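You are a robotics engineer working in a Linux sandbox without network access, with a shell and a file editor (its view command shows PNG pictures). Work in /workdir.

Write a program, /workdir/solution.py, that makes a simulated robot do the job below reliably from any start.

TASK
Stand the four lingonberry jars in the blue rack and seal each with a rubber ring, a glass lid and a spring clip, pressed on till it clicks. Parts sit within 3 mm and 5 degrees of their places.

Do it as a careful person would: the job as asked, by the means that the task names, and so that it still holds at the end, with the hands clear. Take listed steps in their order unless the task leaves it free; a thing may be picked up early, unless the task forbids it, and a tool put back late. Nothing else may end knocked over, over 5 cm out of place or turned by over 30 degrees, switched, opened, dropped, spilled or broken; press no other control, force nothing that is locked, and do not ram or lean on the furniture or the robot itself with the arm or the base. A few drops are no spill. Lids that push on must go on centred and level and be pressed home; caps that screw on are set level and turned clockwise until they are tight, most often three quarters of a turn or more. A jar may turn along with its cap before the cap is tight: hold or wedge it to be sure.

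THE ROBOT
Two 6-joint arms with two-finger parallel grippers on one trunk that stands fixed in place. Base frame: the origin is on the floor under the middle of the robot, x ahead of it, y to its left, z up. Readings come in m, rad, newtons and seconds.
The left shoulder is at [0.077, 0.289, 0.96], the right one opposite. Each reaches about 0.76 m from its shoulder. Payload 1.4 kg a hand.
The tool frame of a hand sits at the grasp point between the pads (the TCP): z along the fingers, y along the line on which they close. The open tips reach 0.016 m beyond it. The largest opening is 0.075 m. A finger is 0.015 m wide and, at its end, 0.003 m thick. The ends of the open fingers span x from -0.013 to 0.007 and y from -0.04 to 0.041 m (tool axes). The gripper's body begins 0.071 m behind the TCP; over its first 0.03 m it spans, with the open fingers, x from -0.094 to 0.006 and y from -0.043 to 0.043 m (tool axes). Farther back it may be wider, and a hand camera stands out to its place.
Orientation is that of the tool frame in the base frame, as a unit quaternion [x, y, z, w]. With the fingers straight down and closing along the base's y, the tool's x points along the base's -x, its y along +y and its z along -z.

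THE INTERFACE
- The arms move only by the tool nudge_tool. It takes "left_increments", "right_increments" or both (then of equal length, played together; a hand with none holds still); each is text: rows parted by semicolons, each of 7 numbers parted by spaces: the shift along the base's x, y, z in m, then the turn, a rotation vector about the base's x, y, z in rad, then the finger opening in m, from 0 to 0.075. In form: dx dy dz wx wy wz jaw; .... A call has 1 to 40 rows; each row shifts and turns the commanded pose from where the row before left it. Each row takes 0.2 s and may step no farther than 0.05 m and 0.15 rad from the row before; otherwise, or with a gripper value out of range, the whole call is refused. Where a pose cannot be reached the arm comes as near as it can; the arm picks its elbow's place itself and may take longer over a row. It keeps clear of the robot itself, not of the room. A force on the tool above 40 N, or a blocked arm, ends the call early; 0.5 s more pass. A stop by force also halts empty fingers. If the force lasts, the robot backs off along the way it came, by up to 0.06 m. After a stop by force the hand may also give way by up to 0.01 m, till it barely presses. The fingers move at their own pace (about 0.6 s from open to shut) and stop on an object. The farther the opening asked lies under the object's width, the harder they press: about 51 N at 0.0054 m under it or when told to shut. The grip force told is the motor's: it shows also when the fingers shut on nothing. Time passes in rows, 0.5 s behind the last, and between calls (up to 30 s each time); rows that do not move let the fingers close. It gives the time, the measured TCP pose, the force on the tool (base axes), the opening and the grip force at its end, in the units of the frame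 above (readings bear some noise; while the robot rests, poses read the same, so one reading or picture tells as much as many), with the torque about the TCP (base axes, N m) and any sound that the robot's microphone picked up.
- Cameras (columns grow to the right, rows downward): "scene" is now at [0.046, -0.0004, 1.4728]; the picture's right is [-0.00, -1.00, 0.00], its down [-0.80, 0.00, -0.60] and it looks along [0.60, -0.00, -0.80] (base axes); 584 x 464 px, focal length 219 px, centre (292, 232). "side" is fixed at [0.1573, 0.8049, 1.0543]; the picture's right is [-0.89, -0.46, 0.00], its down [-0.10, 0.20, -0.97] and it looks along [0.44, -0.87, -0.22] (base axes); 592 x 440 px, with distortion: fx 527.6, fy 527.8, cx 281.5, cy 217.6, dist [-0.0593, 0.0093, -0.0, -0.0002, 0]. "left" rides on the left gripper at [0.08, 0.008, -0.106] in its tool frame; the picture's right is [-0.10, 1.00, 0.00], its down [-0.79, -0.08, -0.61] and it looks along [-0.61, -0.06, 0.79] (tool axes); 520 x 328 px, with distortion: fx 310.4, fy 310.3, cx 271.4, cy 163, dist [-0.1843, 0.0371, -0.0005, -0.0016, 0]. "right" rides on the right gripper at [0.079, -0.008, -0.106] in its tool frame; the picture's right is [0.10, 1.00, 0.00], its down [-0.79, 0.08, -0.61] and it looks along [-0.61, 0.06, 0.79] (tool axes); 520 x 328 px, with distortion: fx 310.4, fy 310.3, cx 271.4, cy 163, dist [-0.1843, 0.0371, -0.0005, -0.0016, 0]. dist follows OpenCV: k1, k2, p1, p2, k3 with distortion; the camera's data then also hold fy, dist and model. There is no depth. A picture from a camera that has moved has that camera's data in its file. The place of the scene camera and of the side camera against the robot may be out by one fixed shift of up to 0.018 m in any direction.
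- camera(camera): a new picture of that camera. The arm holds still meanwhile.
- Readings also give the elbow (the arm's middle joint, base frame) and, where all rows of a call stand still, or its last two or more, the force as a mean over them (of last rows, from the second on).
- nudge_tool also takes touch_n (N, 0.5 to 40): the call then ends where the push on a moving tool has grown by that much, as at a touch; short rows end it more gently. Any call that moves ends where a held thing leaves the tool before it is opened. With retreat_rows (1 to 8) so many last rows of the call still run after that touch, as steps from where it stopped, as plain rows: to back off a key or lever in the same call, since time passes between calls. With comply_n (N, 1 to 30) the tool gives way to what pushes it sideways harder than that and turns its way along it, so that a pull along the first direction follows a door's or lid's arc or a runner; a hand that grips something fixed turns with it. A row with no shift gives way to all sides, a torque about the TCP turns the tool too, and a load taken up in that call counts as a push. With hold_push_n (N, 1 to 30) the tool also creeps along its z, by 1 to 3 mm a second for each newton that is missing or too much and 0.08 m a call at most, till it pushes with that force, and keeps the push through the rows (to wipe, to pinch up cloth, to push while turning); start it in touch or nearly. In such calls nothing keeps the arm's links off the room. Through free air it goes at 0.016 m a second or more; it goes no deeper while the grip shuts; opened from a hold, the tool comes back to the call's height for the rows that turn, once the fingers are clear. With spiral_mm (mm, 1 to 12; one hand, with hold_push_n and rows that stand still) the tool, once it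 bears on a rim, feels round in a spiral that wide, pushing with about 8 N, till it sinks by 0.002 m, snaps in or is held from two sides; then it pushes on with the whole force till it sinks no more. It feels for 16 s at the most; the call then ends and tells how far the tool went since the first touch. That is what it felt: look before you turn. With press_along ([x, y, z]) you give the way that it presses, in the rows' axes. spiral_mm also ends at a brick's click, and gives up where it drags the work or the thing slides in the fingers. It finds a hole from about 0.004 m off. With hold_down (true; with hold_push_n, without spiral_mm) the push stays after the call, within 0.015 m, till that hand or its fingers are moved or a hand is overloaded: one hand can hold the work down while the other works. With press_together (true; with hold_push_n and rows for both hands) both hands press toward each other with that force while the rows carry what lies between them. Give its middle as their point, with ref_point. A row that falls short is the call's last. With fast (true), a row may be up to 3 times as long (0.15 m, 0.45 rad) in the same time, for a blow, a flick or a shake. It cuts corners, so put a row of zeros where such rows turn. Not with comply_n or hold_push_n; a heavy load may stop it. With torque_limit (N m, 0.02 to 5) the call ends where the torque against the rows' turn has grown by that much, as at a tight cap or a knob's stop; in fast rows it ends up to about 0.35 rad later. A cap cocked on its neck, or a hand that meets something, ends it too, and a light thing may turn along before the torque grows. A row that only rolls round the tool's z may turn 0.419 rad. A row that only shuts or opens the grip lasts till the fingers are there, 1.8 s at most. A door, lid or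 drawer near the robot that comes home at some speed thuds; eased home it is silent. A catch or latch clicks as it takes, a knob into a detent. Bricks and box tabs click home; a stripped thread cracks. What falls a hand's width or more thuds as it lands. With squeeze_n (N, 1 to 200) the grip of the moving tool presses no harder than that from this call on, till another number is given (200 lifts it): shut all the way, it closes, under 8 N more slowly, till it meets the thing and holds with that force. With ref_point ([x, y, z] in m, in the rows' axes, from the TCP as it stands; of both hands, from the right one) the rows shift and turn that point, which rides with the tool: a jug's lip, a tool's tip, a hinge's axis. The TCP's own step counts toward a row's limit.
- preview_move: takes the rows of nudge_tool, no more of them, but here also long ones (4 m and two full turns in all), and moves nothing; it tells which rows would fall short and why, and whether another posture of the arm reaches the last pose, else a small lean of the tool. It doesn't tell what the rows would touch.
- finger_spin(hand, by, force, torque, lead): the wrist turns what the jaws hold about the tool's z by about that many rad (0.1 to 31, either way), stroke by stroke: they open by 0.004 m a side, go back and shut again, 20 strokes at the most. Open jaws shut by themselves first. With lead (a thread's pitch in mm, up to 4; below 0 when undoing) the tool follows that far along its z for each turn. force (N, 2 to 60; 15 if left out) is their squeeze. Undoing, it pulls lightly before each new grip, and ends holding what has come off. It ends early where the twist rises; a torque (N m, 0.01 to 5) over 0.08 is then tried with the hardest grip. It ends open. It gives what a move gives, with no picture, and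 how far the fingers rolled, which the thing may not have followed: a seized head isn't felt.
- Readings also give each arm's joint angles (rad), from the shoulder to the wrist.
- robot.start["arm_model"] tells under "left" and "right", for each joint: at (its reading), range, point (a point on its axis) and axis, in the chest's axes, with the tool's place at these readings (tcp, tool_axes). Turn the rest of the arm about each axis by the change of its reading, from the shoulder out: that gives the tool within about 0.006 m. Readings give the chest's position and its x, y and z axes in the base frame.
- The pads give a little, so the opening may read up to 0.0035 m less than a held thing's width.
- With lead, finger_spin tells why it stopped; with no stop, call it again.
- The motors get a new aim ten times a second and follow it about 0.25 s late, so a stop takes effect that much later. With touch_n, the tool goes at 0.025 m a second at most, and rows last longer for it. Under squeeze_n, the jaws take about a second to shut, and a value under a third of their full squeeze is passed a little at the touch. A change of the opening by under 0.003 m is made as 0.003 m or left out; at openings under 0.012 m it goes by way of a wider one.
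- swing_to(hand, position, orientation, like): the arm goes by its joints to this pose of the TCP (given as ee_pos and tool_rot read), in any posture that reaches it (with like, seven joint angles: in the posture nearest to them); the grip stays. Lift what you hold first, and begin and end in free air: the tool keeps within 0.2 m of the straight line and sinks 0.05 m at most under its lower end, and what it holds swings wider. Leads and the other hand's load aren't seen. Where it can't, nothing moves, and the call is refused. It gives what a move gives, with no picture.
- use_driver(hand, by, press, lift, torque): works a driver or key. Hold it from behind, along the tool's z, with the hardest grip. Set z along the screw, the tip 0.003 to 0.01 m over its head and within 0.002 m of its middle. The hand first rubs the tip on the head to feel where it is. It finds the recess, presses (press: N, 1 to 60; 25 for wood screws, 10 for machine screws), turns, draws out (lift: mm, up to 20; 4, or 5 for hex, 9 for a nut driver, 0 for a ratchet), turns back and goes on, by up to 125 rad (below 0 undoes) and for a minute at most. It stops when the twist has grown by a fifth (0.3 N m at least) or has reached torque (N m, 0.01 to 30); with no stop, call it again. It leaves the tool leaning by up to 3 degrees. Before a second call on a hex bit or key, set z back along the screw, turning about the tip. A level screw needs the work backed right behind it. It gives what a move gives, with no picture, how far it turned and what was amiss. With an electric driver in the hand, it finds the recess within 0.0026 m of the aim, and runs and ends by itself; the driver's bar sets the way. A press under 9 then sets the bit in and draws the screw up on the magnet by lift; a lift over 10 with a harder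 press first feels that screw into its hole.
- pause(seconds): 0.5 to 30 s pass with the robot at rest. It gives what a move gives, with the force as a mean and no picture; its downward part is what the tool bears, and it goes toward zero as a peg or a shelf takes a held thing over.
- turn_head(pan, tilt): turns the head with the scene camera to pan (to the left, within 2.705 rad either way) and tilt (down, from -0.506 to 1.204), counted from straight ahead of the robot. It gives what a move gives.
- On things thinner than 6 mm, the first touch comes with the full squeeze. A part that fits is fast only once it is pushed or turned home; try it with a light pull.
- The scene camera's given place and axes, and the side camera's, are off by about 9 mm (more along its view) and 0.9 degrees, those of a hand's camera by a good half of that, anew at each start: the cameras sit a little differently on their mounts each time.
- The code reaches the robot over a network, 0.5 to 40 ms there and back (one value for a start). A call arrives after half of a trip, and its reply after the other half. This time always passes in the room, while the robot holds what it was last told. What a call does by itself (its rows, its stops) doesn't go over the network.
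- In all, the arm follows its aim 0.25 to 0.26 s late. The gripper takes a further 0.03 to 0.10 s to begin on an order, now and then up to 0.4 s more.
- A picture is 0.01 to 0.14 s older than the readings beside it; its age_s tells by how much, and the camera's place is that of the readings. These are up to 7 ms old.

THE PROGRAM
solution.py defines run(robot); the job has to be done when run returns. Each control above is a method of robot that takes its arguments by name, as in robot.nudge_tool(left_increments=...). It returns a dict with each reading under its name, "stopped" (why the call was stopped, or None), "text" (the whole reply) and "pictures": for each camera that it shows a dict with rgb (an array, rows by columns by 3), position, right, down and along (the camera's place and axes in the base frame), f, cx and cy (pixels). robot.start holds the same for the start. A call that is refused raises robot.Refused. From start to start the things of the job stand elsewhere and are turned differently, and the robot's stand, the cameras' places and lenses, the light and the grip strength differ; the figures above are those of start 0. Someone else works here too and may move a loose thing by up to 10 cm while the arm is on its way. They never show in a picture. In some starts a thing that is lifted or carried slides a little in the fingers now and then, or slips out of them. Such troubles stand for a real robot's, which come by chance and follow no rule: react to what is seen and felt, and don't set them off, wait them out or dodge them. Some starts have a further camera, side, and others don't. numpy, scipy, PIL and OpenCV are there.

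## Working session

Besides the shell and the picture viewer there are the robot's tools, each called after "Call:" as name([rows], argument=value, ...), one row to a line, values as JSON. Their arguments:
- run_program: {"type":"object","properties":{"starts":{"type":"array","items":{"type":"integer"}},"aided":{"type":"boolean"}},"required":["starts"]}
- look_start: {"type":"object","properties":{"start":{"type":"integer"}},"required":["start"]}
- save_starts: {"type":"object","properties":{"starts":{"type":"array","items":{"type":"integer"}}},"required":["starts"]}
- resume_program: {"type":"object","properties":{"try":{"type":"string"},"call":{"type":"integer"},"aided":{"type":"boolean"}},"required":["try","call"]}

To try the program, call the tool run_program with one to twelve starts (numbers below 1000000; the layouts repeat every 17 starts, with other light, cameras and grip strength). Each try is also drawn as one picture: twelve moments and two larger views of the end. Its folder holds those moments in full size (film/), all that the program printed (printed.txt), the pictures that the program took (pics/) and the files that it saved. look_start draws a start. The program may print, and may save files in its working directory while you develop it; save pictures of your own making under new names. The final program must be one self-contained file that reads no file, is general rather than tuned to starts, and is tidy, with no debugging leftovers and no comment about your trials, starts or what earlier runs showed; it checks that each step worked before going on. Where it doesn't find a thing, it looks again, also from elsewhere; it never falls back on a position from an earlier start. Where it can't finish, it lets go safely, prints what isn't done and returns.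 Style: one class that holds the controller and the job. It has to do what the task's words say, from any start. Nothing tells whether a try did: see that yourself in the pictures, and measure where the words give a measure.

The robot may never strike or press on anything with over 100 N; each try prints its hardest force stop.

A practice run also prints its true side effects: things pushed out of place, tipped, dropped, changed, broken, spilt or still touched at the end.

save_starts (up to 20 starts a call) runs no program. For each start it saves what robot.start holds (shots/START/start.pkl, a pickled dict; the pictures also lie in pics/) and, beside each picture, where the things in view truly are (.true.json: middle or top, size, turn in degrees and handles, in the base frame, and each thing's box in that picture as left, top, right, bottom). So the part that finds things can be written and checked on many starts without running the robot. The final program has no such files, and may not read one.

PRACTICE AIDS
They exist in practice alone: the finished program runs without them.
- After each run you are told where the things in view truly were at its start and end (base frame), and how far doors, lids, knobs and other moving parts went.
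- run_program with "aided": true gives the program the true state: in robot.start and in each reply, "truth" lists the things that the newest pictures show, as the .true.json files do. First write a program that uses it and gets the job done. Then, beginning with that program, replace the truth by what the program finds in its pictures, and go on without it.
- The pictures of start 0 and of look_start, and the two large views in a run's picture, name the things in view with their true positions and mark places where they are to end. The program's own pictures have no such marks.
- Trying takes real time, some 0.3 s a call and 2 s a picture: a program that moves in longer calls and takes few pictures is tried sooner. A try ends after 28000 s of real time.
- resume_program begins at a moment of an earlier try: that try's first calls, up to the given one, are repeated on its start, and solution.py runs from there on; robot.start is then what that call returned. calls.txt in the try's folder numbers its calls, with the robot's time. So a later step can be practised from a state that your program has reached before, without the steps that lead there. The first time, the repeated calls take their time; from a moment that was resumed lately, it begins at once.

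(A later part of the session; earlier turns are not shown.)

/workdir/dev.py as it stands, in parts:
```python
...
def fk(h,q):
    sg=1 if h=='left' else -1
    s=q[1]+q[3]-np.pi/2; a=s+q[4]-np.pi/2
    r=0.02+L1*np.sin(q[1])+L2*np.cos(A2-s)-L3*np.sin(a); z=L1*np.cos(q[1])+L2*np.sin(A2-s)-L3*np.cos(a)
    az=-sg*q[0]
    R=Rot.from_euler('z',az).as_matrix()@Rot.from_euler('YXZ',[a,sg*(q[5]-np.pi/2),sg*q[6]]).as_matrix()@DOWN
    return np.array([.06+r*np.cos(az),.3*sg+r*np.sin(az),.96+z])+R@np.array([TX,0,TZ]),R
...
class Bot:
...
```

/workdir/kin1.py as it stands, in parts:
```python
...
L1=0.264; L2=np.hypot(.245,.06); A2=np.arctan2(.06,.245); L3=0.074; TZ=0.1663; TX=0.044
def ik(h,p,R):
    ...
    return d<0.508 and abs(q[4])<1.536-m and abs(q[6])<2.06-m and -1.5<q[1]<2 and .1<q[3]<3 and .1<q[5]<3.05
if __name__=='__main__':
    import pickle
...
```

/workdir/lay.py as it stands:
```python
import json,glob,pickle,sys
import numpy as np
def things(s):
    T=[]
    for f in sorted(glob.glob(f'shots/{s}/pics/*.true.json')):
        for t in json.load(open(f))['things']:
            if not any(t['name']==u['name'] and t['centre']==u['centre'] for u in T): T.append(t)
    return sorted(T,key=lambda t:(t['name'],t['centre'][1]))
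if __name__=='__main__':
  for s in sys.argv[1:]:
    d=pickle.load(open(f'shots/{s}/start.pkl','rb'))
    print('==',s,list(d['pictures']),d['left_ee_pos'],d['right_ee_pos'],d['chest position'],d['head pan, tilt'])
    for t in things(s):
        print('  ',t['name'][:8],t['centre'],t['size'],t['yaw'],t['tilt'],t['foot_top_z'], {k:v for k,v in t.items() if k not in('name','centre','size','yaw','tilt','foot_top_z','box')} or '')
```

Call:
run_program(starts=[0,1], aided=true)

```text
start 0: the program ran to its end; ended at 134 s after 142 calls; force stops 0; side effects: none; picture: runs/005_start0/film.png
truly, at the start (base frame, m): preserving rack middle [0.513, -0.068, 0.759], turned -87.0 degrees; lingonberry jar middle [0.678, 0.33, 0.768], turned 80.0 degrees; rubber ring middle [0.56, 0.13, 0.767], turned -90.0 degrees; glass lid middle [0.64, 0.208, 0.746], turned -118.0 degrees; lingonberry jar middle [0.636, -0.449, 0.776], turned 135.0 degrees; rubber ring middle [0.551, -0.249, 0.767], turned -87.0 degrees; glass lid middle [0.578, -0.322, 0.756], turned 74.0 degrees; lingonberry jar middle [0.392, 0.347, 0.786], turned -90.0 degrees; rubber ring middle [0.39, 0.13, 0.767], turned -90.0 degrees; glass lid middle [0.475, 0.33, 0.756], turned -90.0 degrees; lingonberry jar middle [0.393, -0.459, 0.786], turned -87.0 degrees; rubber ring middle [0.381, -0.259, 0.767], turned -87.0 degrees; glass lid middle [0.478, -0.454, 0.756], turned -87.0 degrees; spring clip middle [0.468, 0.217, 0.772], turned 122.0 degrees; spring clip middle [0.472, -0.251, 0.772], turned -62.0 degrees; spring clip middle [0.359, 0.205, 0.77], turned -115.0 degrees
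truly, at the end (base frame, m): preserving rack middle [0.513, -0.068, 0.759], turned -87.0 degrees; lingonberry jar middle [0.678, 0.33, 0.768], turned 80.0 degrees; rubber ring middle [0.56, 0.13, 0.767], turned -90.0 degrees; glass lid middle [0.64, 0.208, 0.746], turned -118.0 degrees; lingonberry jar middle [0.636, -0.449, 0.776], turned 135.0 degrees; rubber ring middle [0.551, -0.249, 0.767], turned -87.0 degrees; glass lid middle [0.578, -0.322, 0.756], turned 74.0 degrees; lingonberry jar middle [0.392, 0.347, 0.786], turned -90.0 degrees; rubber ring middle [0.39, 0.13, 0.767], turned -90.0 degrees; glass lid middle [0.475, 0.33, 0.756], turned -90.0 degrees; lingonberry jar middle [0.393, -0.459, 0.786], turned -87.0 degrees; rubber ring middle [0.381, -0.259, 0.767], turned -87.0 degrees; glass lid middle [0.478, -0.454, 0.756], turned -87.0 degrees; spring clip middle [0.468, 0.217, 0.772], turned 122.0 degrees; spring clip middle [0.472, -0.251, 0.772], turned -62.0 degrees; spring clip middle [0.359, 0.205, 0.77], turned -115.0 degrees
.9  0. ] lag [-2.9 -3.7  4.6] F [4.5, 2.3, 0.7] w 0.0751 0.0 
 82.7 [ 0.4844 -0.1707  0.939 ] [ 82.1 -17.5  -0.2] lag [ 3.2  0.  -5. ] F [-3.4, -0.7, -0.1] w 0.0751 0.0 
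 85.2 [ 0.4702 -0.0578  0.9245] [130.9  27.8  -1.2] lag [-0.8  1.6 -3.3] F [-3.4, -5.1, -0.5] w 0.0751 0.0 
 89.2 [ 0.4377 -0.093   0.9175] [10.6 -3.5 -0.9] lag [ 0.4  0.3 10.2] F [0.3, 1.6, -1.1] w 0.0751 0.0 
 90.9 [ 0.4089 -0.012   0.9513] [-21.5 -16.3  -1. ] lag [-0.2 -0.1  9.7] F [0.3, -1.5, -2.3] w 0.0751 0.1 
 92.9 [ 0.4457 -0.1275  0.9327] [15.9 -5.6 -0.7] lag [ 1.5 -0.8  2.7] F [-5.4, -1.1, -1.8] w 0.0751 0.1 
 94.8 [ 0.3841 -0.0088  0.9509] [-25.8 -19.9  -0.6] lag [ 1.3 -0.3  4.6] F [4.1, 4.0, 2.3] w 0.0751 0.1 
 98.4 [ 0.4613 -0.1725  0.9355] [ 74.  -15.7   0.7] lag [2.1 0.3 3.4] F [5.3, 2.3, 1.1] w 0.0751 0.1 
 100.5 [ 0.3881 -0.1365  0.9486] [ 22.9 -23.7   0. ] lag [0.1 0.9 2.2] F [4.1, 0.5, 1.4] w 0.0751 0.0 
 101.7 [ 0.4196 -0.0774  0.9527] [ 12.2 -13.5   0.6] lag [-1.6  0.8 -2.7] F [-3.8, -2.6, -0.9] w 0.0751 0.1 
 103.6 [ 0.4517 -0.1614  0.9529] [ 56.8 -12.2  -0.2] lag [-1.3 -1.6  7.7] F [-0.1, 0.8, -2.6] w 0.0751 0.0 
 105.0 [ 0.4516 -0.1424  0.927 ] [ 37.4 -22.1   0.5] lag [-0.4  2.5  4.2] F [8.8, 2.7, 1.3] w 0.0751 0.1 
 106.9 [ 0.3586 -0.037   0.9383] [ -5.3 -23.8   0.1] lag [-2.8 -2.3  4.6] F [3.5, 2.1, 0.1] w 0.0751 0.0 
 108.5 [ 0.4013 -0.0124  0.9752] [-31.6 -21.5   0.8] lag [ 2.7 -2.4 -2.8] F [-5.4, -5.4, -3.2] w 0.0751 0.0 
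 109.6 [0.3852 0.0092 0.9334] [-33.5 -28.4  -0. ] lag [ 1.   1.9 -2.2] F [1.9, 1.3, 1.5] w 0.0751 0.1 
 111.9 [ 0.4433 -0.1018  0.9191] [ 21.6 -15.1  -0.7] lag [0.7 1.7 5. ] F [2.0, 1.9, -0.7] w 0.0751 0.1 
 113.1 [ 0.4349 -0.1044  0.9417] [ 29.  -11.2  -0.7] lag [-2.3  2.  -4.3] F [-3.2, -2.5, -1.8] w 0.0751 0.0 
 114.8 [ 0.4443 -0.2129  0.9271] [ 63.8 -23.4   0.9] lag [1.1 1.1 4.6] F [0.3, 0.5, -0.7] w 0.0751 0.1 
 116.2 [ 0.4827 -0.179   0.9741] [ 75.  -13.8  -0.6] lag [-0.5  1.2 -3.9] F [-11.8, -3.3, -4.8] w 0.0751 0.0 
 118.9 [ 0.4227 -0.0689  0.9478] [ 4.1 -7.3  0.5] lag [-0.3  1.8 -6.6] F [1.7, 0.1, 2.1] w 0.0751 0.1 
 123.1 [ 0.4775 -0.0837  0.9365] [132.6  17.   -0.7] lag [-0.3  1.1 -6.6] F [0.3, 0.0, 1.5] w 0.0751 0.1 
 125.8 [ 0.4801 -0.1304  0.9327] [ 66.6 -12.    0.1] lag [2.7 1.6 2.7] F [-3.5, 0.0, -0.8] w 0.0751 0.1 
 126.9 [ 0.4447 -0.1609  0.9324] [ 54.9 -17.3   0.1] lag [ 0.1 -0.6  3.6] F [4.3, 1.4, 1.2] w 0.0751 0.0 
 129.7 [ 0.4674 -0.043   0.9248] [-22.4 -15.1   0.9] lag [-3.3  0.9 -4.5] F [-5.9, -4.5, -2.2] w 0.0751 0.1

start 1: the program ran to its end; ended at 166 s after 142 calls; force stops 0; side effects: none; picture: runs/005_start1/film.png
truly, at the start (base frame, m): preserving rack middle [0.395, -0.014, 0.759], turned -100.0 degrees; lingonberry jar middle [0.47, 0.406, 0.786], turned -69.0 degrees; rubber ring middle [0.46, 0.18, 0.767], turned -90.0 degrees; glass lid middle [0.499, 0.248, 0.756], turned 28.0 degrees; lingonberry jar middle [0.476, -0.397, 0.786], turned 101.0 degrees; rubber ring middle [0.46, -0.2, 0.767], turned -90.0 degrees; glass lid middle [0.496, -0.264, 0.756], turned 50.0 degrees; lingonberry jar middle [0.353, 0.49, 0.768], turned 1.0 degrees; rubber ring middle [0.29, 0.18, 0.767], turned -90.0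 degrees; glass lid middle [0.361, 0.161, 0.756], turned 85.0 degrees; lingonberry jar middle [0.272, -0.379, 0.786], turned 162.0 degrees; rubber ring middle [0.29, -0.2, 0.767], turned -90.0 degrees; glass lid middle [0.375, -0.4, 0.756], turned -90.0 degrees; spring clip middle [0.4, 0.286, 0.772], turned 87.0 degrees; spring clip middle [0.381, -0.197, 0.772], turned -65.0 degrees; spring clip middle [0.283, 0.302, 0.772], turned -13.0 degrees
truly, at the end (base frame, m): preserving rack middle [0.395, -0.014, 0.759], turned -100.0 degrees; lingonberry jar middle [0.47, 0.406, 0.786], turned -69.0 degrees; rubber ring middle [0.46, 0.18, 0.767], turned -90.0 degrees; glass lid middle [0.499, 0.248, 0.756], turned 28.0 degrees; lingonberry jar middle [0.476, -0.397, 0.786], turned 101.0 degrees; rubber ring middle [0.46, -0.2, 0.767], turned -90.0 degrees; glass lid middle [0.496, -0.264, 0.756], turned 50.0 degrees; lingonberry jar middle [0.353, 0.49, 0.768], turned 1.0 degrees; rubber ring middle [0.29, 0.18, 0.767], turned -90.0 degrees; glass lid middle [0.361, 0.161, 0.756], turned 85.0 degrees; lingonberry jar middle [0.272, -0.379, 0.786], turned 162.0 degrees; rubber ring middle [0.29, -0.2, 0.767], turned -90.0 degrees; glass lid middle [0.375, -0.4, 0.756], turned -90.0 degrees; spring clip middle [0.4, 0.286, 0.772], turned 87.0 degrees; spring clip middle [0.381, -0.197, 0.772], turned -65.0 degrees; spring clip middle [0.283, 0.302, 0.772], turned -13.0 degrees
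611 -0.1224  0.9348] [ 64.3 -15.4   0.1] lag [-0.6  0.7  1.5] F [4.2, 3.2, 0.1] w 0.075 0.0 
 111.1 [ 0.3947 -0.0781  0.9346] [114.7  -4.   -0.6] lag [-0.2  1.2 -0.7] F [-4.0, -3.7, -1.8] w 0.075 0.0 
 116.3 [ 0.3663 -0.0041  0.9295] [-54.2   3.4   0.2] lag [ 3.3 -0.8 -2.9] F [-5.1, -4.6, -1.9] w 0.075 0.0 
 118.4 [ 0.3226 -0.0312  0.9732] [-7.8 -7.   0.4] lag [-3.5 -3.6  4.1] F [4.0, 3.6, 0.2] w 0.075 0.1 
 119.6 [ 0.3335 -0.047   0.9454] [ 2.2 -2.7 -0.1] lag [-0.8 -0.4 -7.3] F [-0.6, -0.2, 1.9] w 0.075 0.1 
 121.1 [ 0.3562 -0.0096  0.938 ] [-24.6  -1.8   0.8] lag [-0.4  0.6 -2.3] F [-4.0, -3.7, -2.1] w 0.075 0.0 
 123.7 [ 0.3197 -0.0583  0.9774] [ 45.9 -10.6  -0.3] lag [-2.4  3.6  2.9] F [3.7, 2.9, 2.0] w 0.075 0.0 
 126.4 [0.3083 0.0226 0.9289] [-26.9 -16.9   0.6] lag [-0.1  1.7 -1.5] F [-1.7, -5.5, -1.2] w 0.075 0.0 
 128.8 [ 0.3298 -0.0528  0.9815] [ 33.8 -10.1  -0.4] lag [-3.6 -1.2  4.2] F [1.4, 2.3, -0.3] w 0.075 0.1 
 131.3 [0.3481 0.0298 0.9238] [-29.3 -19.7   0.3] lag [ 2.8 -0.1 -0.5] F [-2.8, -4.3, -1.4] w 0.075 0.1 
 134.9 [ 0.3537 -0.1219  0.972 ] [73.6 -9.4  0.3] lag [0.2 0.7 2.2] F [3.3, 3.4, 1.8] w 0.075 0.1 
 136.0 [ 0.3693 -0.0882  0.9576] [71.3 -7.  -0.1] lag [-0.   0.7  0.3] F [-4.9, -3.9, -1.9] w 0.075 0.1 
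 137.2 [ 0.3878 -0.1203  0.935 ] [ 78.5 -10.6   0.3] lag [0.8 2.  4.9] F [5.1, 4.0, 1.8] w 0.075 0.0 
 141.7 [ 0.3732 -0.0008  0.9494] [-67.2  10.2   0.8] lag [-1.6  3.6 -0.7] F [-4.6, -3.1, -1.3] w 0.075 0.1 
 145.5 [ 0.313  -0.0916  0.9377] [ 43.9 -11.7   0.7] lag [1.2 0.5 3.6] F [3.2, 1.9, 0.8] w 0.075 0.1 
 148.8 [ 0.3837 -0.0149  0.9416] [137.9   9.5  -0.8] lag [ 0.5  2.1 -1.4] F [-1.5, -3.2, 0.1] w 0.075 0.1 
 151.4 [ 0.3804 -0.1373  0.9369] [ 81.7 -19.2   0.7] lag [-0.9  0.8  4.6] F [4.4, 2.6, 1.5] w 0.075 0.0 
 153.8 [ 0.3195 -0.0548  0.9251] [ 20.1 -10.1   0.7] lag [ 1.9  2.6 -1.9] F [-1.2, -1.4, 0.6] w 0.075 0.1 
 154.9 [ 0.3011 -0.048   0.9767] [29.3 -2.3 -0.1] lag [-2.9  3.7  0.9] F [-2.9, -4.2, -3.3] w 0.075 0.0 
 156.2 [ 0.3179 -0.0456  0.928 ] [ 22.2 -15.1   0.3] lag [ 1.8 -1.8  3. ] F [3.2, 2.8, 1.6] w 0.075 0.1 
 157.6 [ 0.3362 -0.0291  0.9699] [ 1.  -6.1 -0.1] lag [ 2.2  2.  -1.1] F [-5.1, -3.3, -2.5] w 0.075 0.0 
 159.5 [ 0.3323 -0.0792  0.94  ] [43.7 -7.2 -0.5] lag [0.1 1.8 2.8] F [3.1, 2.9, 0.8] w 0.075 0.1 
 160.7 [ 0.3793 -0.0314  0.9515] [52.2 -5.6 -0.7] lag [-2.   3.4 -3.6] F [-5.6, -5.1, -2.9] w 0.075 0.0 
 162.7 [ 0.3264 -0.028   0.934 ] [10.8 -2.2 -0.2] lag [2.2 1.6 4.7] F [-2.2, -2.0, -1.7] w 0.075 0.1
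```

```bash
cd /workdir; cat > an1.py <<'E'
from dev import *
import sys
for run in sys.argv[1:]:
  L=pickle.load(open(f'runs/{run}/log.pkl','rb'))
  for h in('left','right'):
    prev=None; rows=[]
    for n,k,r in L:
        if n!='nudge_tool' or h+'_increments' not in k: continue
        qc=ik(h,*r['cmd'][h])[0]; qm=np.array(r[h+'_joint angles'])
        if prev is not None: rows.append((qc-prev,qc-qm,r[h+'_contact_force']))
        prev=qc
    D=np.array([a for a,b,c in rows]); E=np.array([b for a,b,c in rows])
    print(run,h)
    for j in(0,1,3,4,5,6):
        p=E[D[:,j]>.04,j]*1e3; m=E[D[:,j]<-.04,j]*1e3
        print(' j',j,'pos %.1f+-%.1f  neg %.1f+-%.1f'%(p.mean(),p.std(),m.mean(),m.std()))
    if h=='left' and run==sys.argv[1]:
        for a,b,c in rows[25:60]: print(np.round(a*1e3).astype(int)[[0,1,3,4,5,6]],np.round(b*1e3).astype(int)[[0,1,3,4,5,6]],c)
E
python3 an1.py 005_start0 005_start1
```

```text
005_start0 left
 j 0 pos 2.5+-1.5  neg -1.2+-2.5
 j 1 pos 20.3+-6.5  neg -10.7+-4.0
 j 3 pos 1.2+-7.7  neg -20.5+-11.4
 j 4 pos 11.6+-6.9  neg -2.2+-4.9
 j 5 pos 9.3+-2.6  neg -6.4+-2.9
 j 6 pos 6.1+-1.8  neg -7.4+-3.1
[-394  251 -334   67 -161 -378] [ -1  22 -30  18  -9  -9] [-5.1, 1.5, -0.8]
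[ 3  3 -4  5  5  5] [  4  25 -34  23  -5  -2] [-4.6, 2.9, -1.7]
[ 3  3 -4  5  5  5] [  5  19 -20  14   0   0] [-4.4, 1.5, -0.9]
[ 3  3 -4  5  5  5] [  5  20 -23  19  -1   3] [-3.9, 3.9, -0.6]
[ 3  3 -4  5  5  5] [  6  16 -18  12   4   3] [-10.4, 4.7, -2.8]
[ 3  3 -4  5  5  5] [  6  21 -22  15   9   6] [-4.8, 2.3, -0.6]
[-3 -3  4 -5 -5 -5] [  4  18 -16  10   6   1] [-5.5, 3.2, -1.0]
[-3 -3  4 -5 -5 -5] [  3  15 -14   5   3  -4] [-2.4, 1.3, -0.9]
[-3 -3  4 -5 -5 -5] [  2  12 -10   3  -2  -4] [-0.7, 0.6, -0.5]
[-3 -3  4 -5 -5 -5] [-1  9 -6 -2 -7 -9] [-0.9, 0.1, 0.1]
[-3 -3  4 -5 -5 -5] [ -2   6  -4  -1  -7 -12] [1.3, -0.2, 0.9]
[-3 -3  4 -5 -5 -5] [ -2   3   0  -6  -8 -12] [2.0, -1.2, 1.4]
[-3 -3  4 -5 -5 -5] [-1  0 -3 -1 -6 -7] [-3.1, 1.5, -0.8]
[-3 -3  4 -5 -5 -5] [ -3  -3   1  -6 -11 -10] [-1.2, -1.1, -0.5]
[ 3  3 -4  5  5  5] [-1  0 -3 -1 -6 -5] [-0.2, -0.8, -0.2]
[ 3  3 -4  5  5  5] [ 0  3 -7  4 -3 -2] [-2.5, 0.8, -0.9]
[ 3  3 -4  5  5  5] [  1   6 -11   9   2   3] [2.0, -0.6, 0.8]
[-221 -549  749  200    0    0] [-4 -7 17  1 -3  0] [5.5, -3.0, 1.8]
[ 3  3 -4  5  5  5] [ 0 -6 10  5  3  5] [3.5, -0.8, -0.1]
[ 3  3 -4  5  5  5] [ 2 -3  6  8  5  5] [1.6, 0.1, 0.8]
[ 3  3 -4  5  5  5] [ 5  0  2 11 10 10] [1.8, -0.9, 0.4]
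[ 3  3 -4  5  5  5] [ 6  3 -2 13  8 10] [1.7, 0.0, 0.4]
[ 3  3 -4  5  5  5] [ 7  6 -4  5  9  8] [-1.3, 0.3, 1.5]
[-3 -3  4 -5 -5 -5] [ 2  3 -2  2  4  3] [0.6, 0.6, -0.3]
[-3 -3  4 -5 -5 -5] [ 1  0  2 -3  1 -2] [1.0, -0.6, -0.3]
[-3 -3  4 -5 -5 -5] [ 3 -3  6 -8  0 -4] [2.1, -0.6, 0.0]
[-3 -3  4 -5 -5 -5] [ 0 -6  6 -8 -5 -5] [1.9, -1.2, 0.1]
[-3 -3  4 -5 -5 -5] [ -3  -9  10 -13 -10 -10] [2.5, -1.2, 0.8]
[-3 -3  4 -5 -5 -5] [ -2 -10   9 -12 -10  -5] [3.0, -1.1, 0.6]
[-3 -3  4 -5 -5 -5] [ -3  -6   5  -9 -10 -10] [3.1, -1.2, 1.4]
[-3 -3  4 -5 -5 -5] [ -5  -9   7 -15 -10  -6] [-1.4, 0.4, -1.1]
[ 3  3 -4  5  5  5] [ 0 -6  3 -9 -5 -1] [3.0, -0.5, -0.1]
[ 3  3 -4  5  5  5] [ 1 -3 -1 -5 -1  4] [0.3, -1.2, 0.1]
[ 3  3 -4  5  5  5] [ 3  0 -5  0  4  2] [0.6, -0.1, -1.3]
[-913   44 -369  325    0 -707] [  5  11 -13   9 -10  -2] [-5.4, -5.2, -4.4]
005_start0 right
 j 0 pos 4.7+-2.3  neg -5.2+-3.0
 j 1 pos 14.5+-6.0  neg -17.2+-3.4
 j 3 pos 9.7+-5.8  neg -10.1+-10.6
 j 4 pos 10.9+-6.4  neg -11.0+-5.9
 j 5 pos 8.6+-1.9  neg -10.3+-1.9
 j 6 pos 10.2+-2.8  neg -6.6+-3.9
005_start1 left
 j 0 pos 6.9+-2.3  neg -3.3+-3.9
 j 1 pos 15.6+-7.1  neg -20.5+-4.7
 j 3 pos 12.7+-8.2  neg -15.5+-10.5
 j 4 pos 14.5+-8.1  neg -12.3+-4.7
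 j 5 pos 10.6+-1.5  neg -7.4+-2.5
 j 6 pos 6.7+-2.6  neg -3.8+-3.0
005_start1 right
 j 0 pos 5.8+-3.0  neg -1.8+-2.1
 j 1 pos 15.7+-4.5  neg -15.3+-4.3
 j 3 pos 6.7+-7.1  neg -17.4+-8.4
 j 4 pos 15.9+-5.1  neg -9.6+-5.1
 j 5 pos 11.6+-2.2  neg -8.7+-2.2
 j 6 pos 7.0+-2.4  neg -3.8+-2.7
```

```bash
cd /workdir; python3 - <<'E'
import cv2,numpy as np,glob
fs=sorted(glob.glob('/workdir/runs/005_start1/pics/*_left.png'))
print(len(fs))
ims=[cv2.resize(cv2.imread(fs[i])[:260,60:460],None,fx=2,fy=2,interpolation=cv2.INTER_CUBIC) for i in (2,5,9,14)]
cv2.imwrite('/workdir/v/a.png',np.vstack([np.hstack(ims[i*2:i*2+2]) for i in range(2)]))
E
```

```text
27
```

View /workdir/v/a.png

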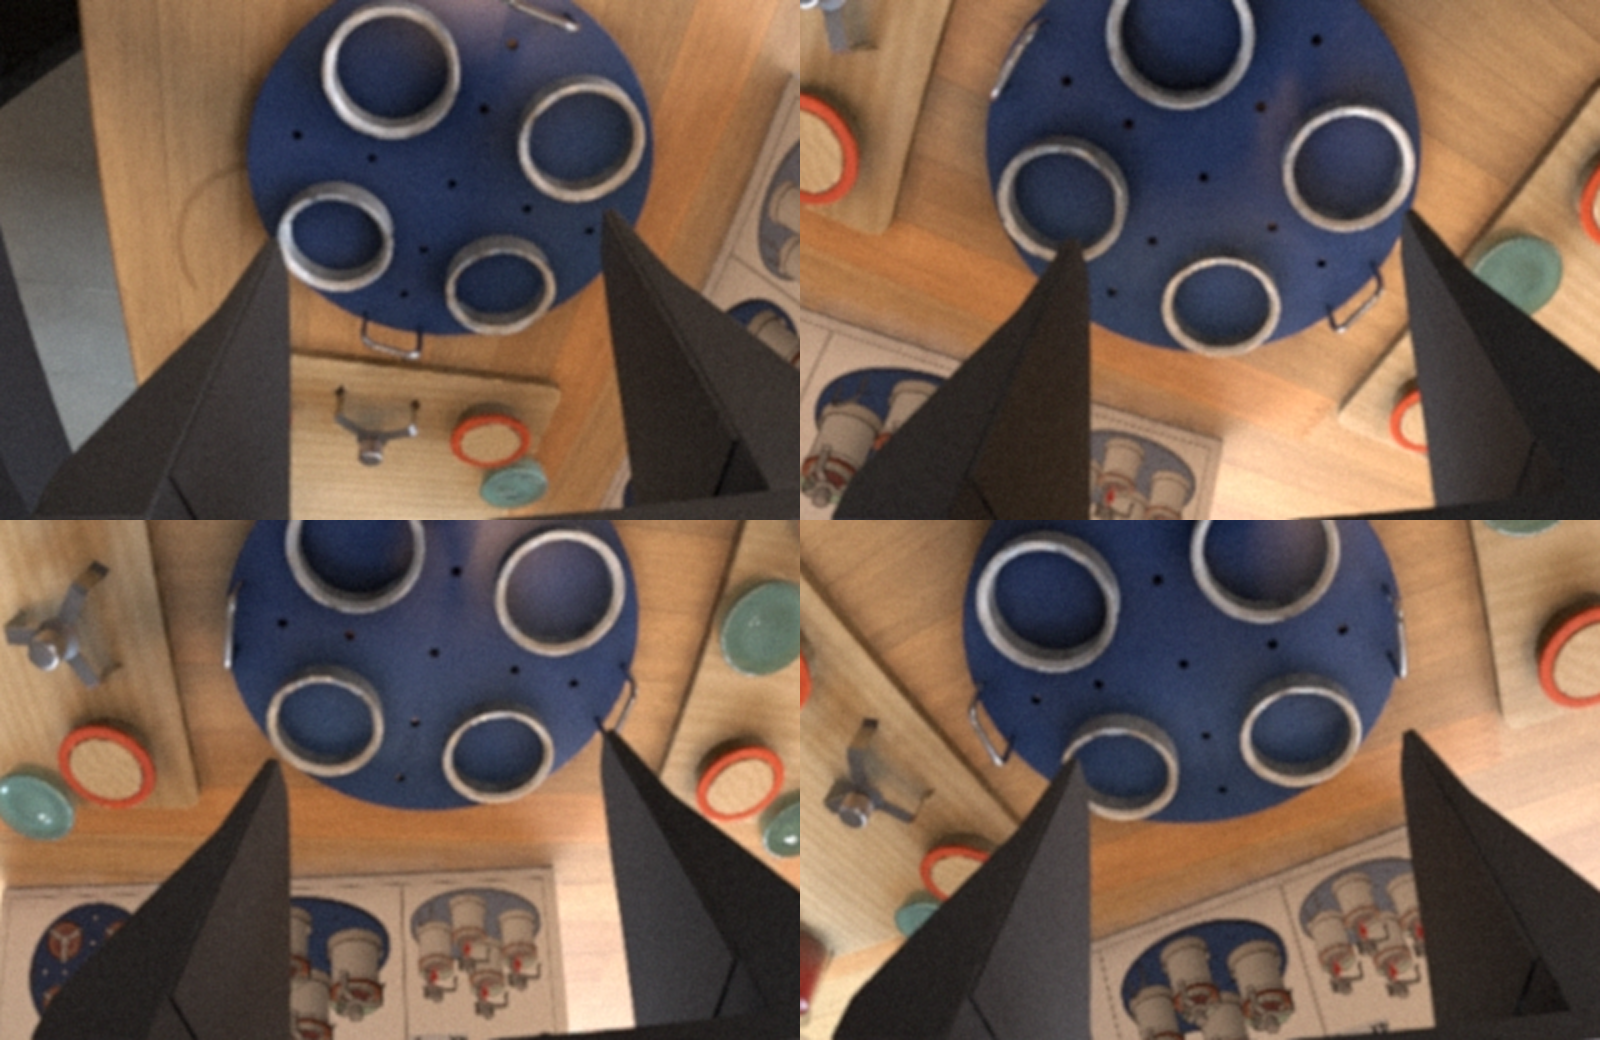

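```bash
cd /workdir; cat > vis0.py <<'E'
import numpy as np, cv2, pickle, json
from scipy.spatial.transform import Rotation as Rot
from scipy.optimize import least_squares
np.set_printoptions(precision=4,suppress=True,linewidth=170)
class Cam:
    def __init__(s,pic,R=None,c=None):
        s.pic=pic; s.rgb=np.asarray(pic['rgb']).astype(np.float32)
        s.R=np.array([pic['right'],pic['down'],pic['along']],float).T if R is None else R
        s.c=np.array(pic['position'],float) if c is None else c
        s.f=np.array([pic['f'],pic.get('fy',pic['f'])]); s.pp=np.array([pic['cx'],pic['cy']])-0.0; s.k=np.array(pic.get('dist',np.zeros(5)))
    def moved(s,x):
        import copy; o=copy.copy(s); o.R=Rot.from_rotvec(x[3:6]).as_matrix()@s.R; o.c=s.c+x[:3]; return o
    def proj(s,P):
        X=(P-s.c)@s.R; z=np.maximum(X[...,2],1e-3); x=X[...,0]/z; y=X[...,1]/z
        r2=np.minimum(x*x+y*y,2.5); k1,k2,p1,p2,k3=s.k; d=1+r2*(k1+r2*(k2+r2*k3))
        return np.stack([x*d+2*p1*x*y+p2*(r2+2*x*x),y*d+p1*(r2+2*y*y)+2*p2*x*y],-1)*s.f+s.pp
    def ray(s,uv):
        uv=np.asarray(uv,float); K=np.array([[s.f[0],0,s.pp[0]],[0,s.f[1],s.pp[1]],[0,0,1]])
        xy=cv2.undistortPointsIter(uv.reshape(-1,1,2),K,s.k,None,None,(3,30,1e-9)).reshape(uv.shape)
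        d=np.concatenate([xy,np.ones(xy.shape[:-1]+(1,))],-1)@s.R.T
        return d/np.linalg.norm(d,axis=-1,keepdims=True)
    def onz(s,uv,z):
        d=s.ray(uv); return s.c+d*((z-s.c[2])/d[...,2:3])
def samp(im,uv):
    sh=uv.shape[:-1]; m=uv.reshape(-1,sh[-1],2).astype(np.float32)
    o=cv2.remap(im,m[...,0].copy(),m[...,1].copy(),cv2.INTER_LINEAR,borderMode=cv2.BORDER_REPLICATE)
    return o.reshape(sh+o.shape[2:])
def edges(cam,uv,n,feat,K,mask=None):
    """n points out of the region in which feat is high"""
    t=np.arange(-K-3,K+3.01,.5); tg=np.stack([-n[:,1],n[:,0]],1)
    pts=uv[:,None]+n[:,None]*t[None,:,None]
    c=sum(samp(cam.rgb,pts+tg[:,None]*o) for o in(-1,0,1))/3
    f=feat(c); sc=(f[:,:-8]-f[:,8:]); tt=t[4:-4]
    sc=sc[:,2:-2]; tt=tt[2:-2]
    i=np.argmax(sc*(1-.3*(tt/K)**2),1); N=np.arange(len(uv)); best=sc[N,i]; i=i+6
    d=c[N,i-4]-c[N,i+4]; d/=np.linalg.norm(d,axis=1,keepdims=True)+1e-6
    g=np.einsum('ntc,nc->nt',c[:,:-2]-c[:,2:],d)
    idx=np.clip(i[:,None]-1+np.arange(-4,5),0,g.shape[1]-1); gg=g[N[:,None],idx]
    w=np.maximum(gg-.5*gg.max(1,keepdims=True),0)+1e-9
    off=(w*t[idx+1]).sum(1)/w.sum(1)
    q=uv+n*off[:,None]; H,W=cam.rgb.shape[:2]
    good=(q[:,0]>3)&(q[:,0]<W-4)&(q[:,1]>3)&(q[:,1]<H-4)
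    if mask is not None: good&=samp(mask,q[None])[0]<.01
    return q,best*good
def blue(c): return np.log((c[...,2]+12)/(c[...,0]+12))
def overlay(cam,sets,fn,s=3,crop=None):
    im=cv2.resize(cam.rgb[...,::-1].astype(np.uint8),None,fx=s,fy=s,interpolation=cv2.INTER_CUBIC)
    for uv,col in sets:
        for p in uv:
            if np.all(np.abs(p)<3000): cv2.circle(im,(int(round((p[0]+.5)*s-.5)),int(round((p[1]+.5)*s-.5))),1,col,-1)
    if crop: im=im[crop[1]*s:crop[3]*s,crop[0]*s:crop[2]*s]
    if fn: cv2.imwrite(fn,im)
    return im
def circ(n): a=np.arange(n)*2*np.pi/n; return np.stack([np.cos(a),np.sin(a),0*a],1)
E
cat > cal0.py <<'E'
from vis0 import *
import sys
Z=np.array([0,0,1.])
G0=np.array([.052,.033,.0275,.746,.759])  # well offset, outer r, inner r, plate top, rim top
def rack_pts(g,rk,camc):
    a,ro,ri,zp,zr=g; P=[];Nn=[]; c=np.array([rk[0],rk[1],0]); Rz=Rot.from_euler('z',rk[2]).as_matrix()
    U=circ(90); far=((c+.11*U-camc)*U)[:,:2].sum(1)>0
    P.append(c+.11*U+Z*np.where(far,zp,.74)[:,None]); Nn.append(U); kind=[np.where(far,0,1)]
    U=circ(36)
    for sx,sy in((1,1),(1,-1),(-1,1),(-1,-1)):
        w=c+Rz@np.array([sx*a,sy*a,0])
        far=((w+ro*U-camc)*U)[:,:2].sum(1)>0
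        P.append(w+ro*U+Z*np.where(far,zr,zp)[:,None]); Nn.append(-U); kind.append(np.where(far,2,3))
        far=((w+ri*U-camc)*U)[:,:2].sum(1)>0
        P.append(w+ri*U+Z*np.where(far,zp,zr)[:,None]); Nn.append(U); kind.append(np.where(far,4,5))
    return np.vstack(P),np.vstack(Nn),np.concatenate(kind)
def nrm(cam,P,N):
    uv=cam.proj(P); T=np.cross(Z,N); t=cam.proj(P+1e-4*T)-uv; o=cam.proj(P+1e-4*N)-uv
    n=np.stack([-t[:,1],t[:,0]],1); n/=np.linalg.norm(n,axis=1,keepdims=True); n*=np.sign((n*o).sum(1))[:,None]
    return uv,n
def fmask(h):
    m=np.zeros((328,520),np.float32)
    a,b=((170,120),(360,103)) if h=='left' else ((183,120),(366,137))
    cv2.fillPoly(m,[np.array([(a[0]-8,a[1]),(a[0]+18,a[1]),(a[0]+22,328),(0,328),(0,290)]),np.array([(b[0]-12,b[1]),(b[0]+10,b[1]),(520,250),(520,328),(b[0]-5,328)])],1)
    return m
def fitview(cam,g,rk,h):
    x=np.zeros(6); m=fmask(h)
    for K,use in((25,'p'),(15,'p'),(10,'p'),(8,'a'),(5,'a'),(3,'a'),(2,'a')):
        c=cam.moved(x); P,N,kind=rack_pts(g,rk,c.c); uv,n=nrm(c,P,N); q,s=edges(c,uv,n,blue,K,m)
        ok=(s>.25)&((kind<2)|(use=='a'))&((kind!=1)|(K>4))
        def res(x): return np.r_[((cam.moved(x).proj(P[ok])-q[ok])*n[ok]).sum(1),x/np.r_[[.01]*3,[.05]*3]*(K/3 if K>4 else .01)]
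        x=least_squares(res,x,loss='cauchy',f_scale=K/5,x_scale=[.001]*3+[.003]*3).x
    return x,(q,n,ok,kind),np.median(np.abs(res(x)))
if __name__=='__main__':
  g=G0.copy(); V=[]
  for run in sys.argv[1:]:
    L=pickle.load(open(f'runs/{run}/log.pkl','rb'))
    t=[t for t in L[0][2]['truth'] if 'rack' in t['name']][0]; rk=np.r_[t['centre'][:2],np.radians(t['yaw'])]
    for n,k,r in L:
        if n=='nudge_tool': last=r
        if n=='camera' and k['camera'] in('left','right'): V.append(dict(run=run,h=k['camera'],cam=Cam(r['pictures'][k['camera']]),rk=rk,r=last))
  for it in range(3):
    for v in V: v['x'],v['e'],v['med']=fitview(v['cam'],g,v['rk'],v['h'])
    print('med',np.round(np.percentile([v['med'] for v in V],[10,50,90,100]),2))
    G=[v for v in V if v['med']<1.3*np.median([v['med'] for v in V])]
    for sub in range(3):
      H=np.zeros((5,5)); b=np.zeros(5)
      for v in G:
        q,n,ok,kind=v['e']; cc=v['cam'].moved(v['x']).c
        f=lambda y:((v['cam'].moved(y[:6]).proj(rack_pts(y[6:],v['rk'],cc)[0][ok])-q[ok])*n[ok]).sum(1)
        y=np.r_[v['x'],g]; r0=f(y); J=np.array([(f(y+1e-6*e)-r0)/1e-6 for e in np.eye(11)]).T
        w=1/(1+(r0/.5)**2); A=J.T@(J*w[:,None]); B=J.T@(w*r0)
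        S=A[6:,:6]@np.linalg.inv(A[:6,:6]); H+=A[6:,6:]-S@A[:6,6:]; b+=B[6:]-S@B[:6]; v['AB']=A,B
      H[3,3]+=1e12
      d=-np.linalg.solve(H,b); g=g+d
      for v in G: A,B=v['AB']; v['x']=v['x']-np.linalg.solve(A[:6,:6],B[:6]+A[:6,6:]@d)
    print(g)
  ims=[]
  for v in V[::9][:6]:
    c=v['cam'].moved(v['x']); q,n,ok,kind=v['e']
    ims.append(overlay(c,[(c.proj(rack_pts(g,v['rk'],c.c)[0]),(0,255,0)),(q[ok],(0,0,255))],None,2,(60,0,460,220)))
  cv2.imwrite('v/a.png',np.vstack([np.hstack(ims[i:i+2]) for i in(0,2,4)]))
  for v in V: v['cam'].rgb=None; v['cam'].pic=None
  pickle.dump(V,open('cal0.pkl','wb'))
E
time python3 cal0.py 005_start0 005_start1
```

```text
med [0.46 0.64 0.8  0.99]
[0.0504 0.0319 0.0278 0.746  0.7599]
med [0.23 0.27 0.31 0.37]
[0.0502 0.0317 0.0279 0.746  0.7599]
med [0.22 0.25 0.3  0.33]
[0.0502 0.0317 0.0279 0.746  0.7599]
real	0m19.307s
user	0m18.558s
sys	0m0.895s
```

View /workdir/v/a.png

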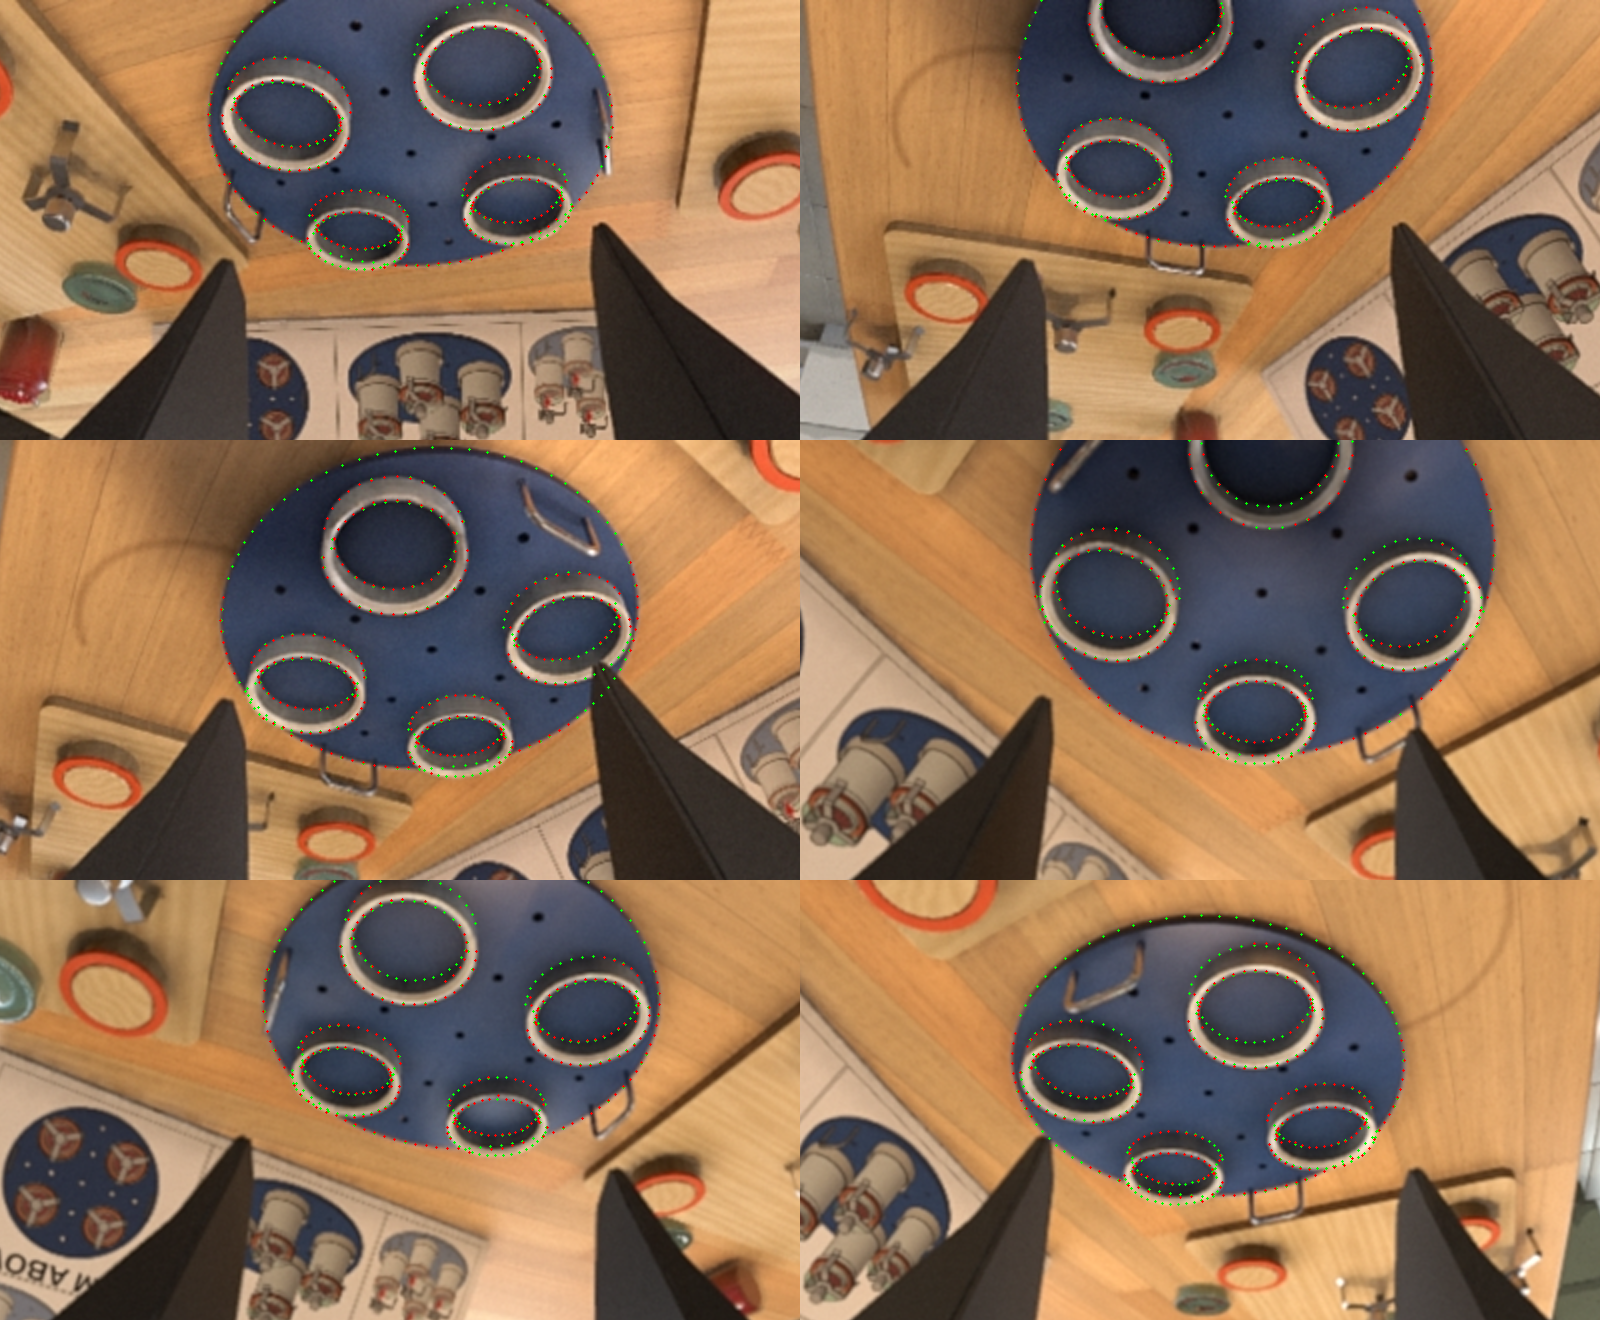

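```bash
cd /workdir; cat > cal1.py <<'E'
from vis0 import *
from dev import *
V=pickle.load(open('cal0.pkl','rb'))
def frames(h,q):
    sg=1 if h=='left' else -1
    s=q[1]+q[3]-np.pi/2; a=s+q[4]-np.pi/2; az=-sg*q[0]; Rz=Rot.from_euler('z',az).as_matrix(); b=np.array([.06,.3*sg,.96])
    p1=np.array([.02,0,0]); p3=p1+L1*np.array([np.sin(q[1]),0,np.cos(q[1])]); p4=p3+L2*np.array([np.cos(A2-s),0,np.sin(A2-s)]); p5=p4-L3*np.array([np.sin(a),0,np.cos(a)])
    p,R=fk(h,q); y=Rz[:,1]
    P=np.array([b,b+Rz@p1,b+Rz@p3,b+Rz@p4,b+Rz@p5,b+Rz@p5])
    A=np.array([[0,0,-sg],y,y,y,sg*Rz@np.array([np.cos(a),0,-np.sin(a)]),-sg*R[:,2]])
    return P,A,p,R
def grav(h,q):
    P,A,p,R=frames(h,q)
    ms=[(1.3,(P[1]+P[2])/2,1),(1.0,(P[2]+P[3])/2,2),(.45,P[4],3),(.9,P[4]+R@np.array([0,0,.06]),5)]
    return np.array([sum(m*np.cross(c-P[j],[0,0,-9.81])@A[j] for m,c,l in ms if l>=j) for j in range(6)])
for run in('005_start0','005_start1'):
  for h in('left','right'):
    W=[v for v in V if v['run']==run and v['h']==h]
    Js=[];Y=[];Gs=[];Ss=[];Ms=[]
    for v in W:
        q=np.array(v['r'][h+'_joint angles']); P,A,p,R=frames(h,q); c=v['cam'].c; x=v['x']
        ref=p
        y=np.r_[x[:3]+np.cross(x[3:],ref-c),x[3:]]; Y.append(y)
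        J=np.vstack([np.cross(A,ref-P).T,A.T]); Js.append(J); Gs.append(grav(h,q))
        Ss.append((ik(h,*v['r']['cmd'][h])[0]-q)[[0,1,3,4,5,6]])
        Ms.append(np.block([[R,np.zeros((3,3))],[np.zeros((3,3)),R]]))
    Y=np.array(Y); Js=np.array(Js); Gs=np.array(Gs); Ss=np.array(Ss); Ms=np.array(Ms)
    sc=np.r_[[1e3]*3,[57.3]*3]
    print(run,h,'mean',(Y.mean(0)*sc).round(2),'std',(Y.std(0)*sc).round(2))
    I=np.tile(np.eye(6),(len(W),1,1))
    wt=np.r_[[1/.0007]*3,[1/.003]*3]
    for name,B in(('mount+base',[Ms,I]),('off',[Ms,Js]),('off+base',[Ms,Js,I]),('off+grav',[Ms,Js,Js*Gs[:,None]/10]),('off+grav+base',[Ms,Js,Js*Gs[:,None]/10,I]),('off+grav+lag',[Ms,Js,Js*Gs[:,None]/10,Js*Ss[:,None]*3]),('off+grav+sgn',[Ms,Js,Js*Gs[:,None]/10,Js*np.sign(Gs)[:,None]])):
        A=np.concatenate(B,2); a=(A*wt[None,:,None]).reshape(-1,A.shape[2]); y=(Y*wt).ravel()
        th=np.linalg.solve(a.T@a+np.eye(a.shape[1])/.05**2,a.T@y); r=Y-A@th
        print('  %-14s'%name,(r.std(0)*sc).round(2), (th*1e3).round(0).astype(int).reshape(-1,6).tolist() if name in('off','off+grav','off+grav+lag') else '')
E
python3 cal1.py
```

```text
005_start0 left mean [  6.09 -11.47  -6.23  -2.04  -2.31   1.06] std [2.42 3.21 2.   0.19 0.56 0.14]
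  mount+base     [0.78 0.77 1.5  0.12 0.17 0.2 ] 
  off            [0.88 1.15 1.74 0.14 0.1  0.13] [[-5, -1, 16, -27, -9, -9], [1, -38, 40, -48, -22, 9]]
  off+base       [0.67 0.66 0.88 0.08 0.09 0.11] 
  off+grav       [0.86 1.14 1.19 0.17 0.11 0.13] [[-5, -1, 17, -29, -8, -9], [1, -69, 54, -52, -23, 9], [0, 26, -18, 61, 55, 0]]
  off+grav+base  [0.66 0.66 0.88 0.08 0.09 0.11] 
  off+grav+lag   [0.75 1.03 1.11 0.14 0.1  0.11] [[-5, -1, 17, -28, -8, -9], [1, -75, 46, -50, -23, 9], [0, 33, -7, 60, 48, 0], [-123, -33, -30, -52, -13, -21]]
  off+grav+sgn   [0.86 1.15 1.18 0.17 0.12 0.13] 
005_start0 right mean [  5.3   -1.44 -14.24  -1.33   0.58  -1.9 ] std [3.32 4.67 0.99 0.39 0.91 0.18]
  mount+base     [0.69 1.12 0.84 0.18 0.2  0.23] 
  off            [0.51 1.03 0.57 0.15 0.19 0.13] [[-5, 0, 14, -5, 7, 17], [2, 7, -4, 14, 27, 17]]
  off+base       [0.46 0.92 0.49 0.13 0.12 0.14] 
  off+grav       [0.48 0.99 0.47 0.15 0.16 0.13] [[-5, 0, 15, -5, 6, 17], [2, 13, -24, 15, 27, 17], [0, -6, 35, 56, -26, 0]]
  off+grav+base  [0.47 0.91 0.47 0.12 0.12 0.14] 
  off+grav+lag   [0.42 0.67 0.38 0.13 0.15 0.07] [[-5, 0, 14, -5, 6, 17], [2, 11, -18, 13, 27, 17], [0, -3, 27, 47, -22, 0], [-116, -20, -10, -13, -14, -26]]
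  off+grav+sgn   [0.5  0.99 0.47 0.15 0.13 0.13] 
005_start1 left mean [ 4.21  1.38  1.14  2.18 -0.31 -0.97] std [3.71 2.8  1.27 0.44 0.48 0.22]
  mount+base     [1.08 0.87 0.84 0.12 0.15 0.25] 
  off            [1.06 1.08 0.98 0.12 0.22 0.2 ] [[-5, -5, -3, 5, -14, 10], [0, 23, -28, 36, 26, -10]]
  off+base       [0.72 0.65 0.58 0.13 0.16 0.21] 
  off+grav       [0.93 0.89 0.64 0.11 0.21 0.2 ] [[-5, -4, -1, 4, -16, 10], [0, 32, -83, 44, 25, -10], [0, -9, 96, 93, 0, 0]]
  off+grav+base  [0.66 0.55 0.55 0.11 0.13 0.21] 
  off+grav+lag   [0.64 0.63 0.5  0.12 0.17 0.12] [[-5, -4, -2, 4, -16, 10], [0, 29, -73, 40, 25, -10], [0, -4, 83, 56, 11, 0], [-142, -7, 25, -8, -39, -49]]
  off+grav+sgn   [0.93 0.84 0.63 0.11 0.22 0.2 ] 
005_start1 right mean [  8.88  -6.21 -14.12  -2.02   1.7    3.19] std [4.08 6.99 1.19 0.61 0.27 0.15]
  mount+base     [1.31 1.32 0.99 0.26 0.19 0.16] 
  off            [1.03 1.63 1.3  0.15 0.17 0.16] [[-9, -1, 14, -2, -8, -38], [-19, 32, -39, 56, -1, -38]]
  off+base       [0.69 0.71 0.67 0.11 0.13 0.14] 
  off+grav       [0.86 1.5  0.64 0.21 0.1  0.16] [[-9, -1, 14, 0, -10, -38], [-19, 52, -95, 60, -2, -38], [0, -23, 109, 82, -47, 0]]
  off+grav+base  [0.66 0.68 0.61 0.1  0.12 0.14] 
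  off+grav+lag   [0.66 1.19 0.64 0.2  0.09 0.11] [[-9, -1, 14, 0, -10, -38], [-18, 48, -90, 60, -2, -38], [0, -18, 100, 60, -38, 0], [-163, -4, 15, -19, -16, 7]]
  off+grav+sgn   [0.86 1.5  0.63 0.21 0.1  0.15] 
```

```bash
cd /workdir
python3 - <<'E'
import cv2,numpy as np,glob
o=[]
for s in (0,1,2,3):
  r=[]
  for h in('left','right'):
    im=cv2.imread(f'/workdir/shots/{s}/pics/000_{h}.png').astype(np.float32)
    im=(255*(im/255)**.55).astype(np.uint8)
    r.append(cv2.resize(im[80:200,130:420],None,fx=3,fy=3,interpolation=cv2.INTER_CUBIC))
  o.append(np.hstack(r))
cv2.imwrite('/workdir/v/a.png',np.vstack(o))
E
```

```text
(no output)
```

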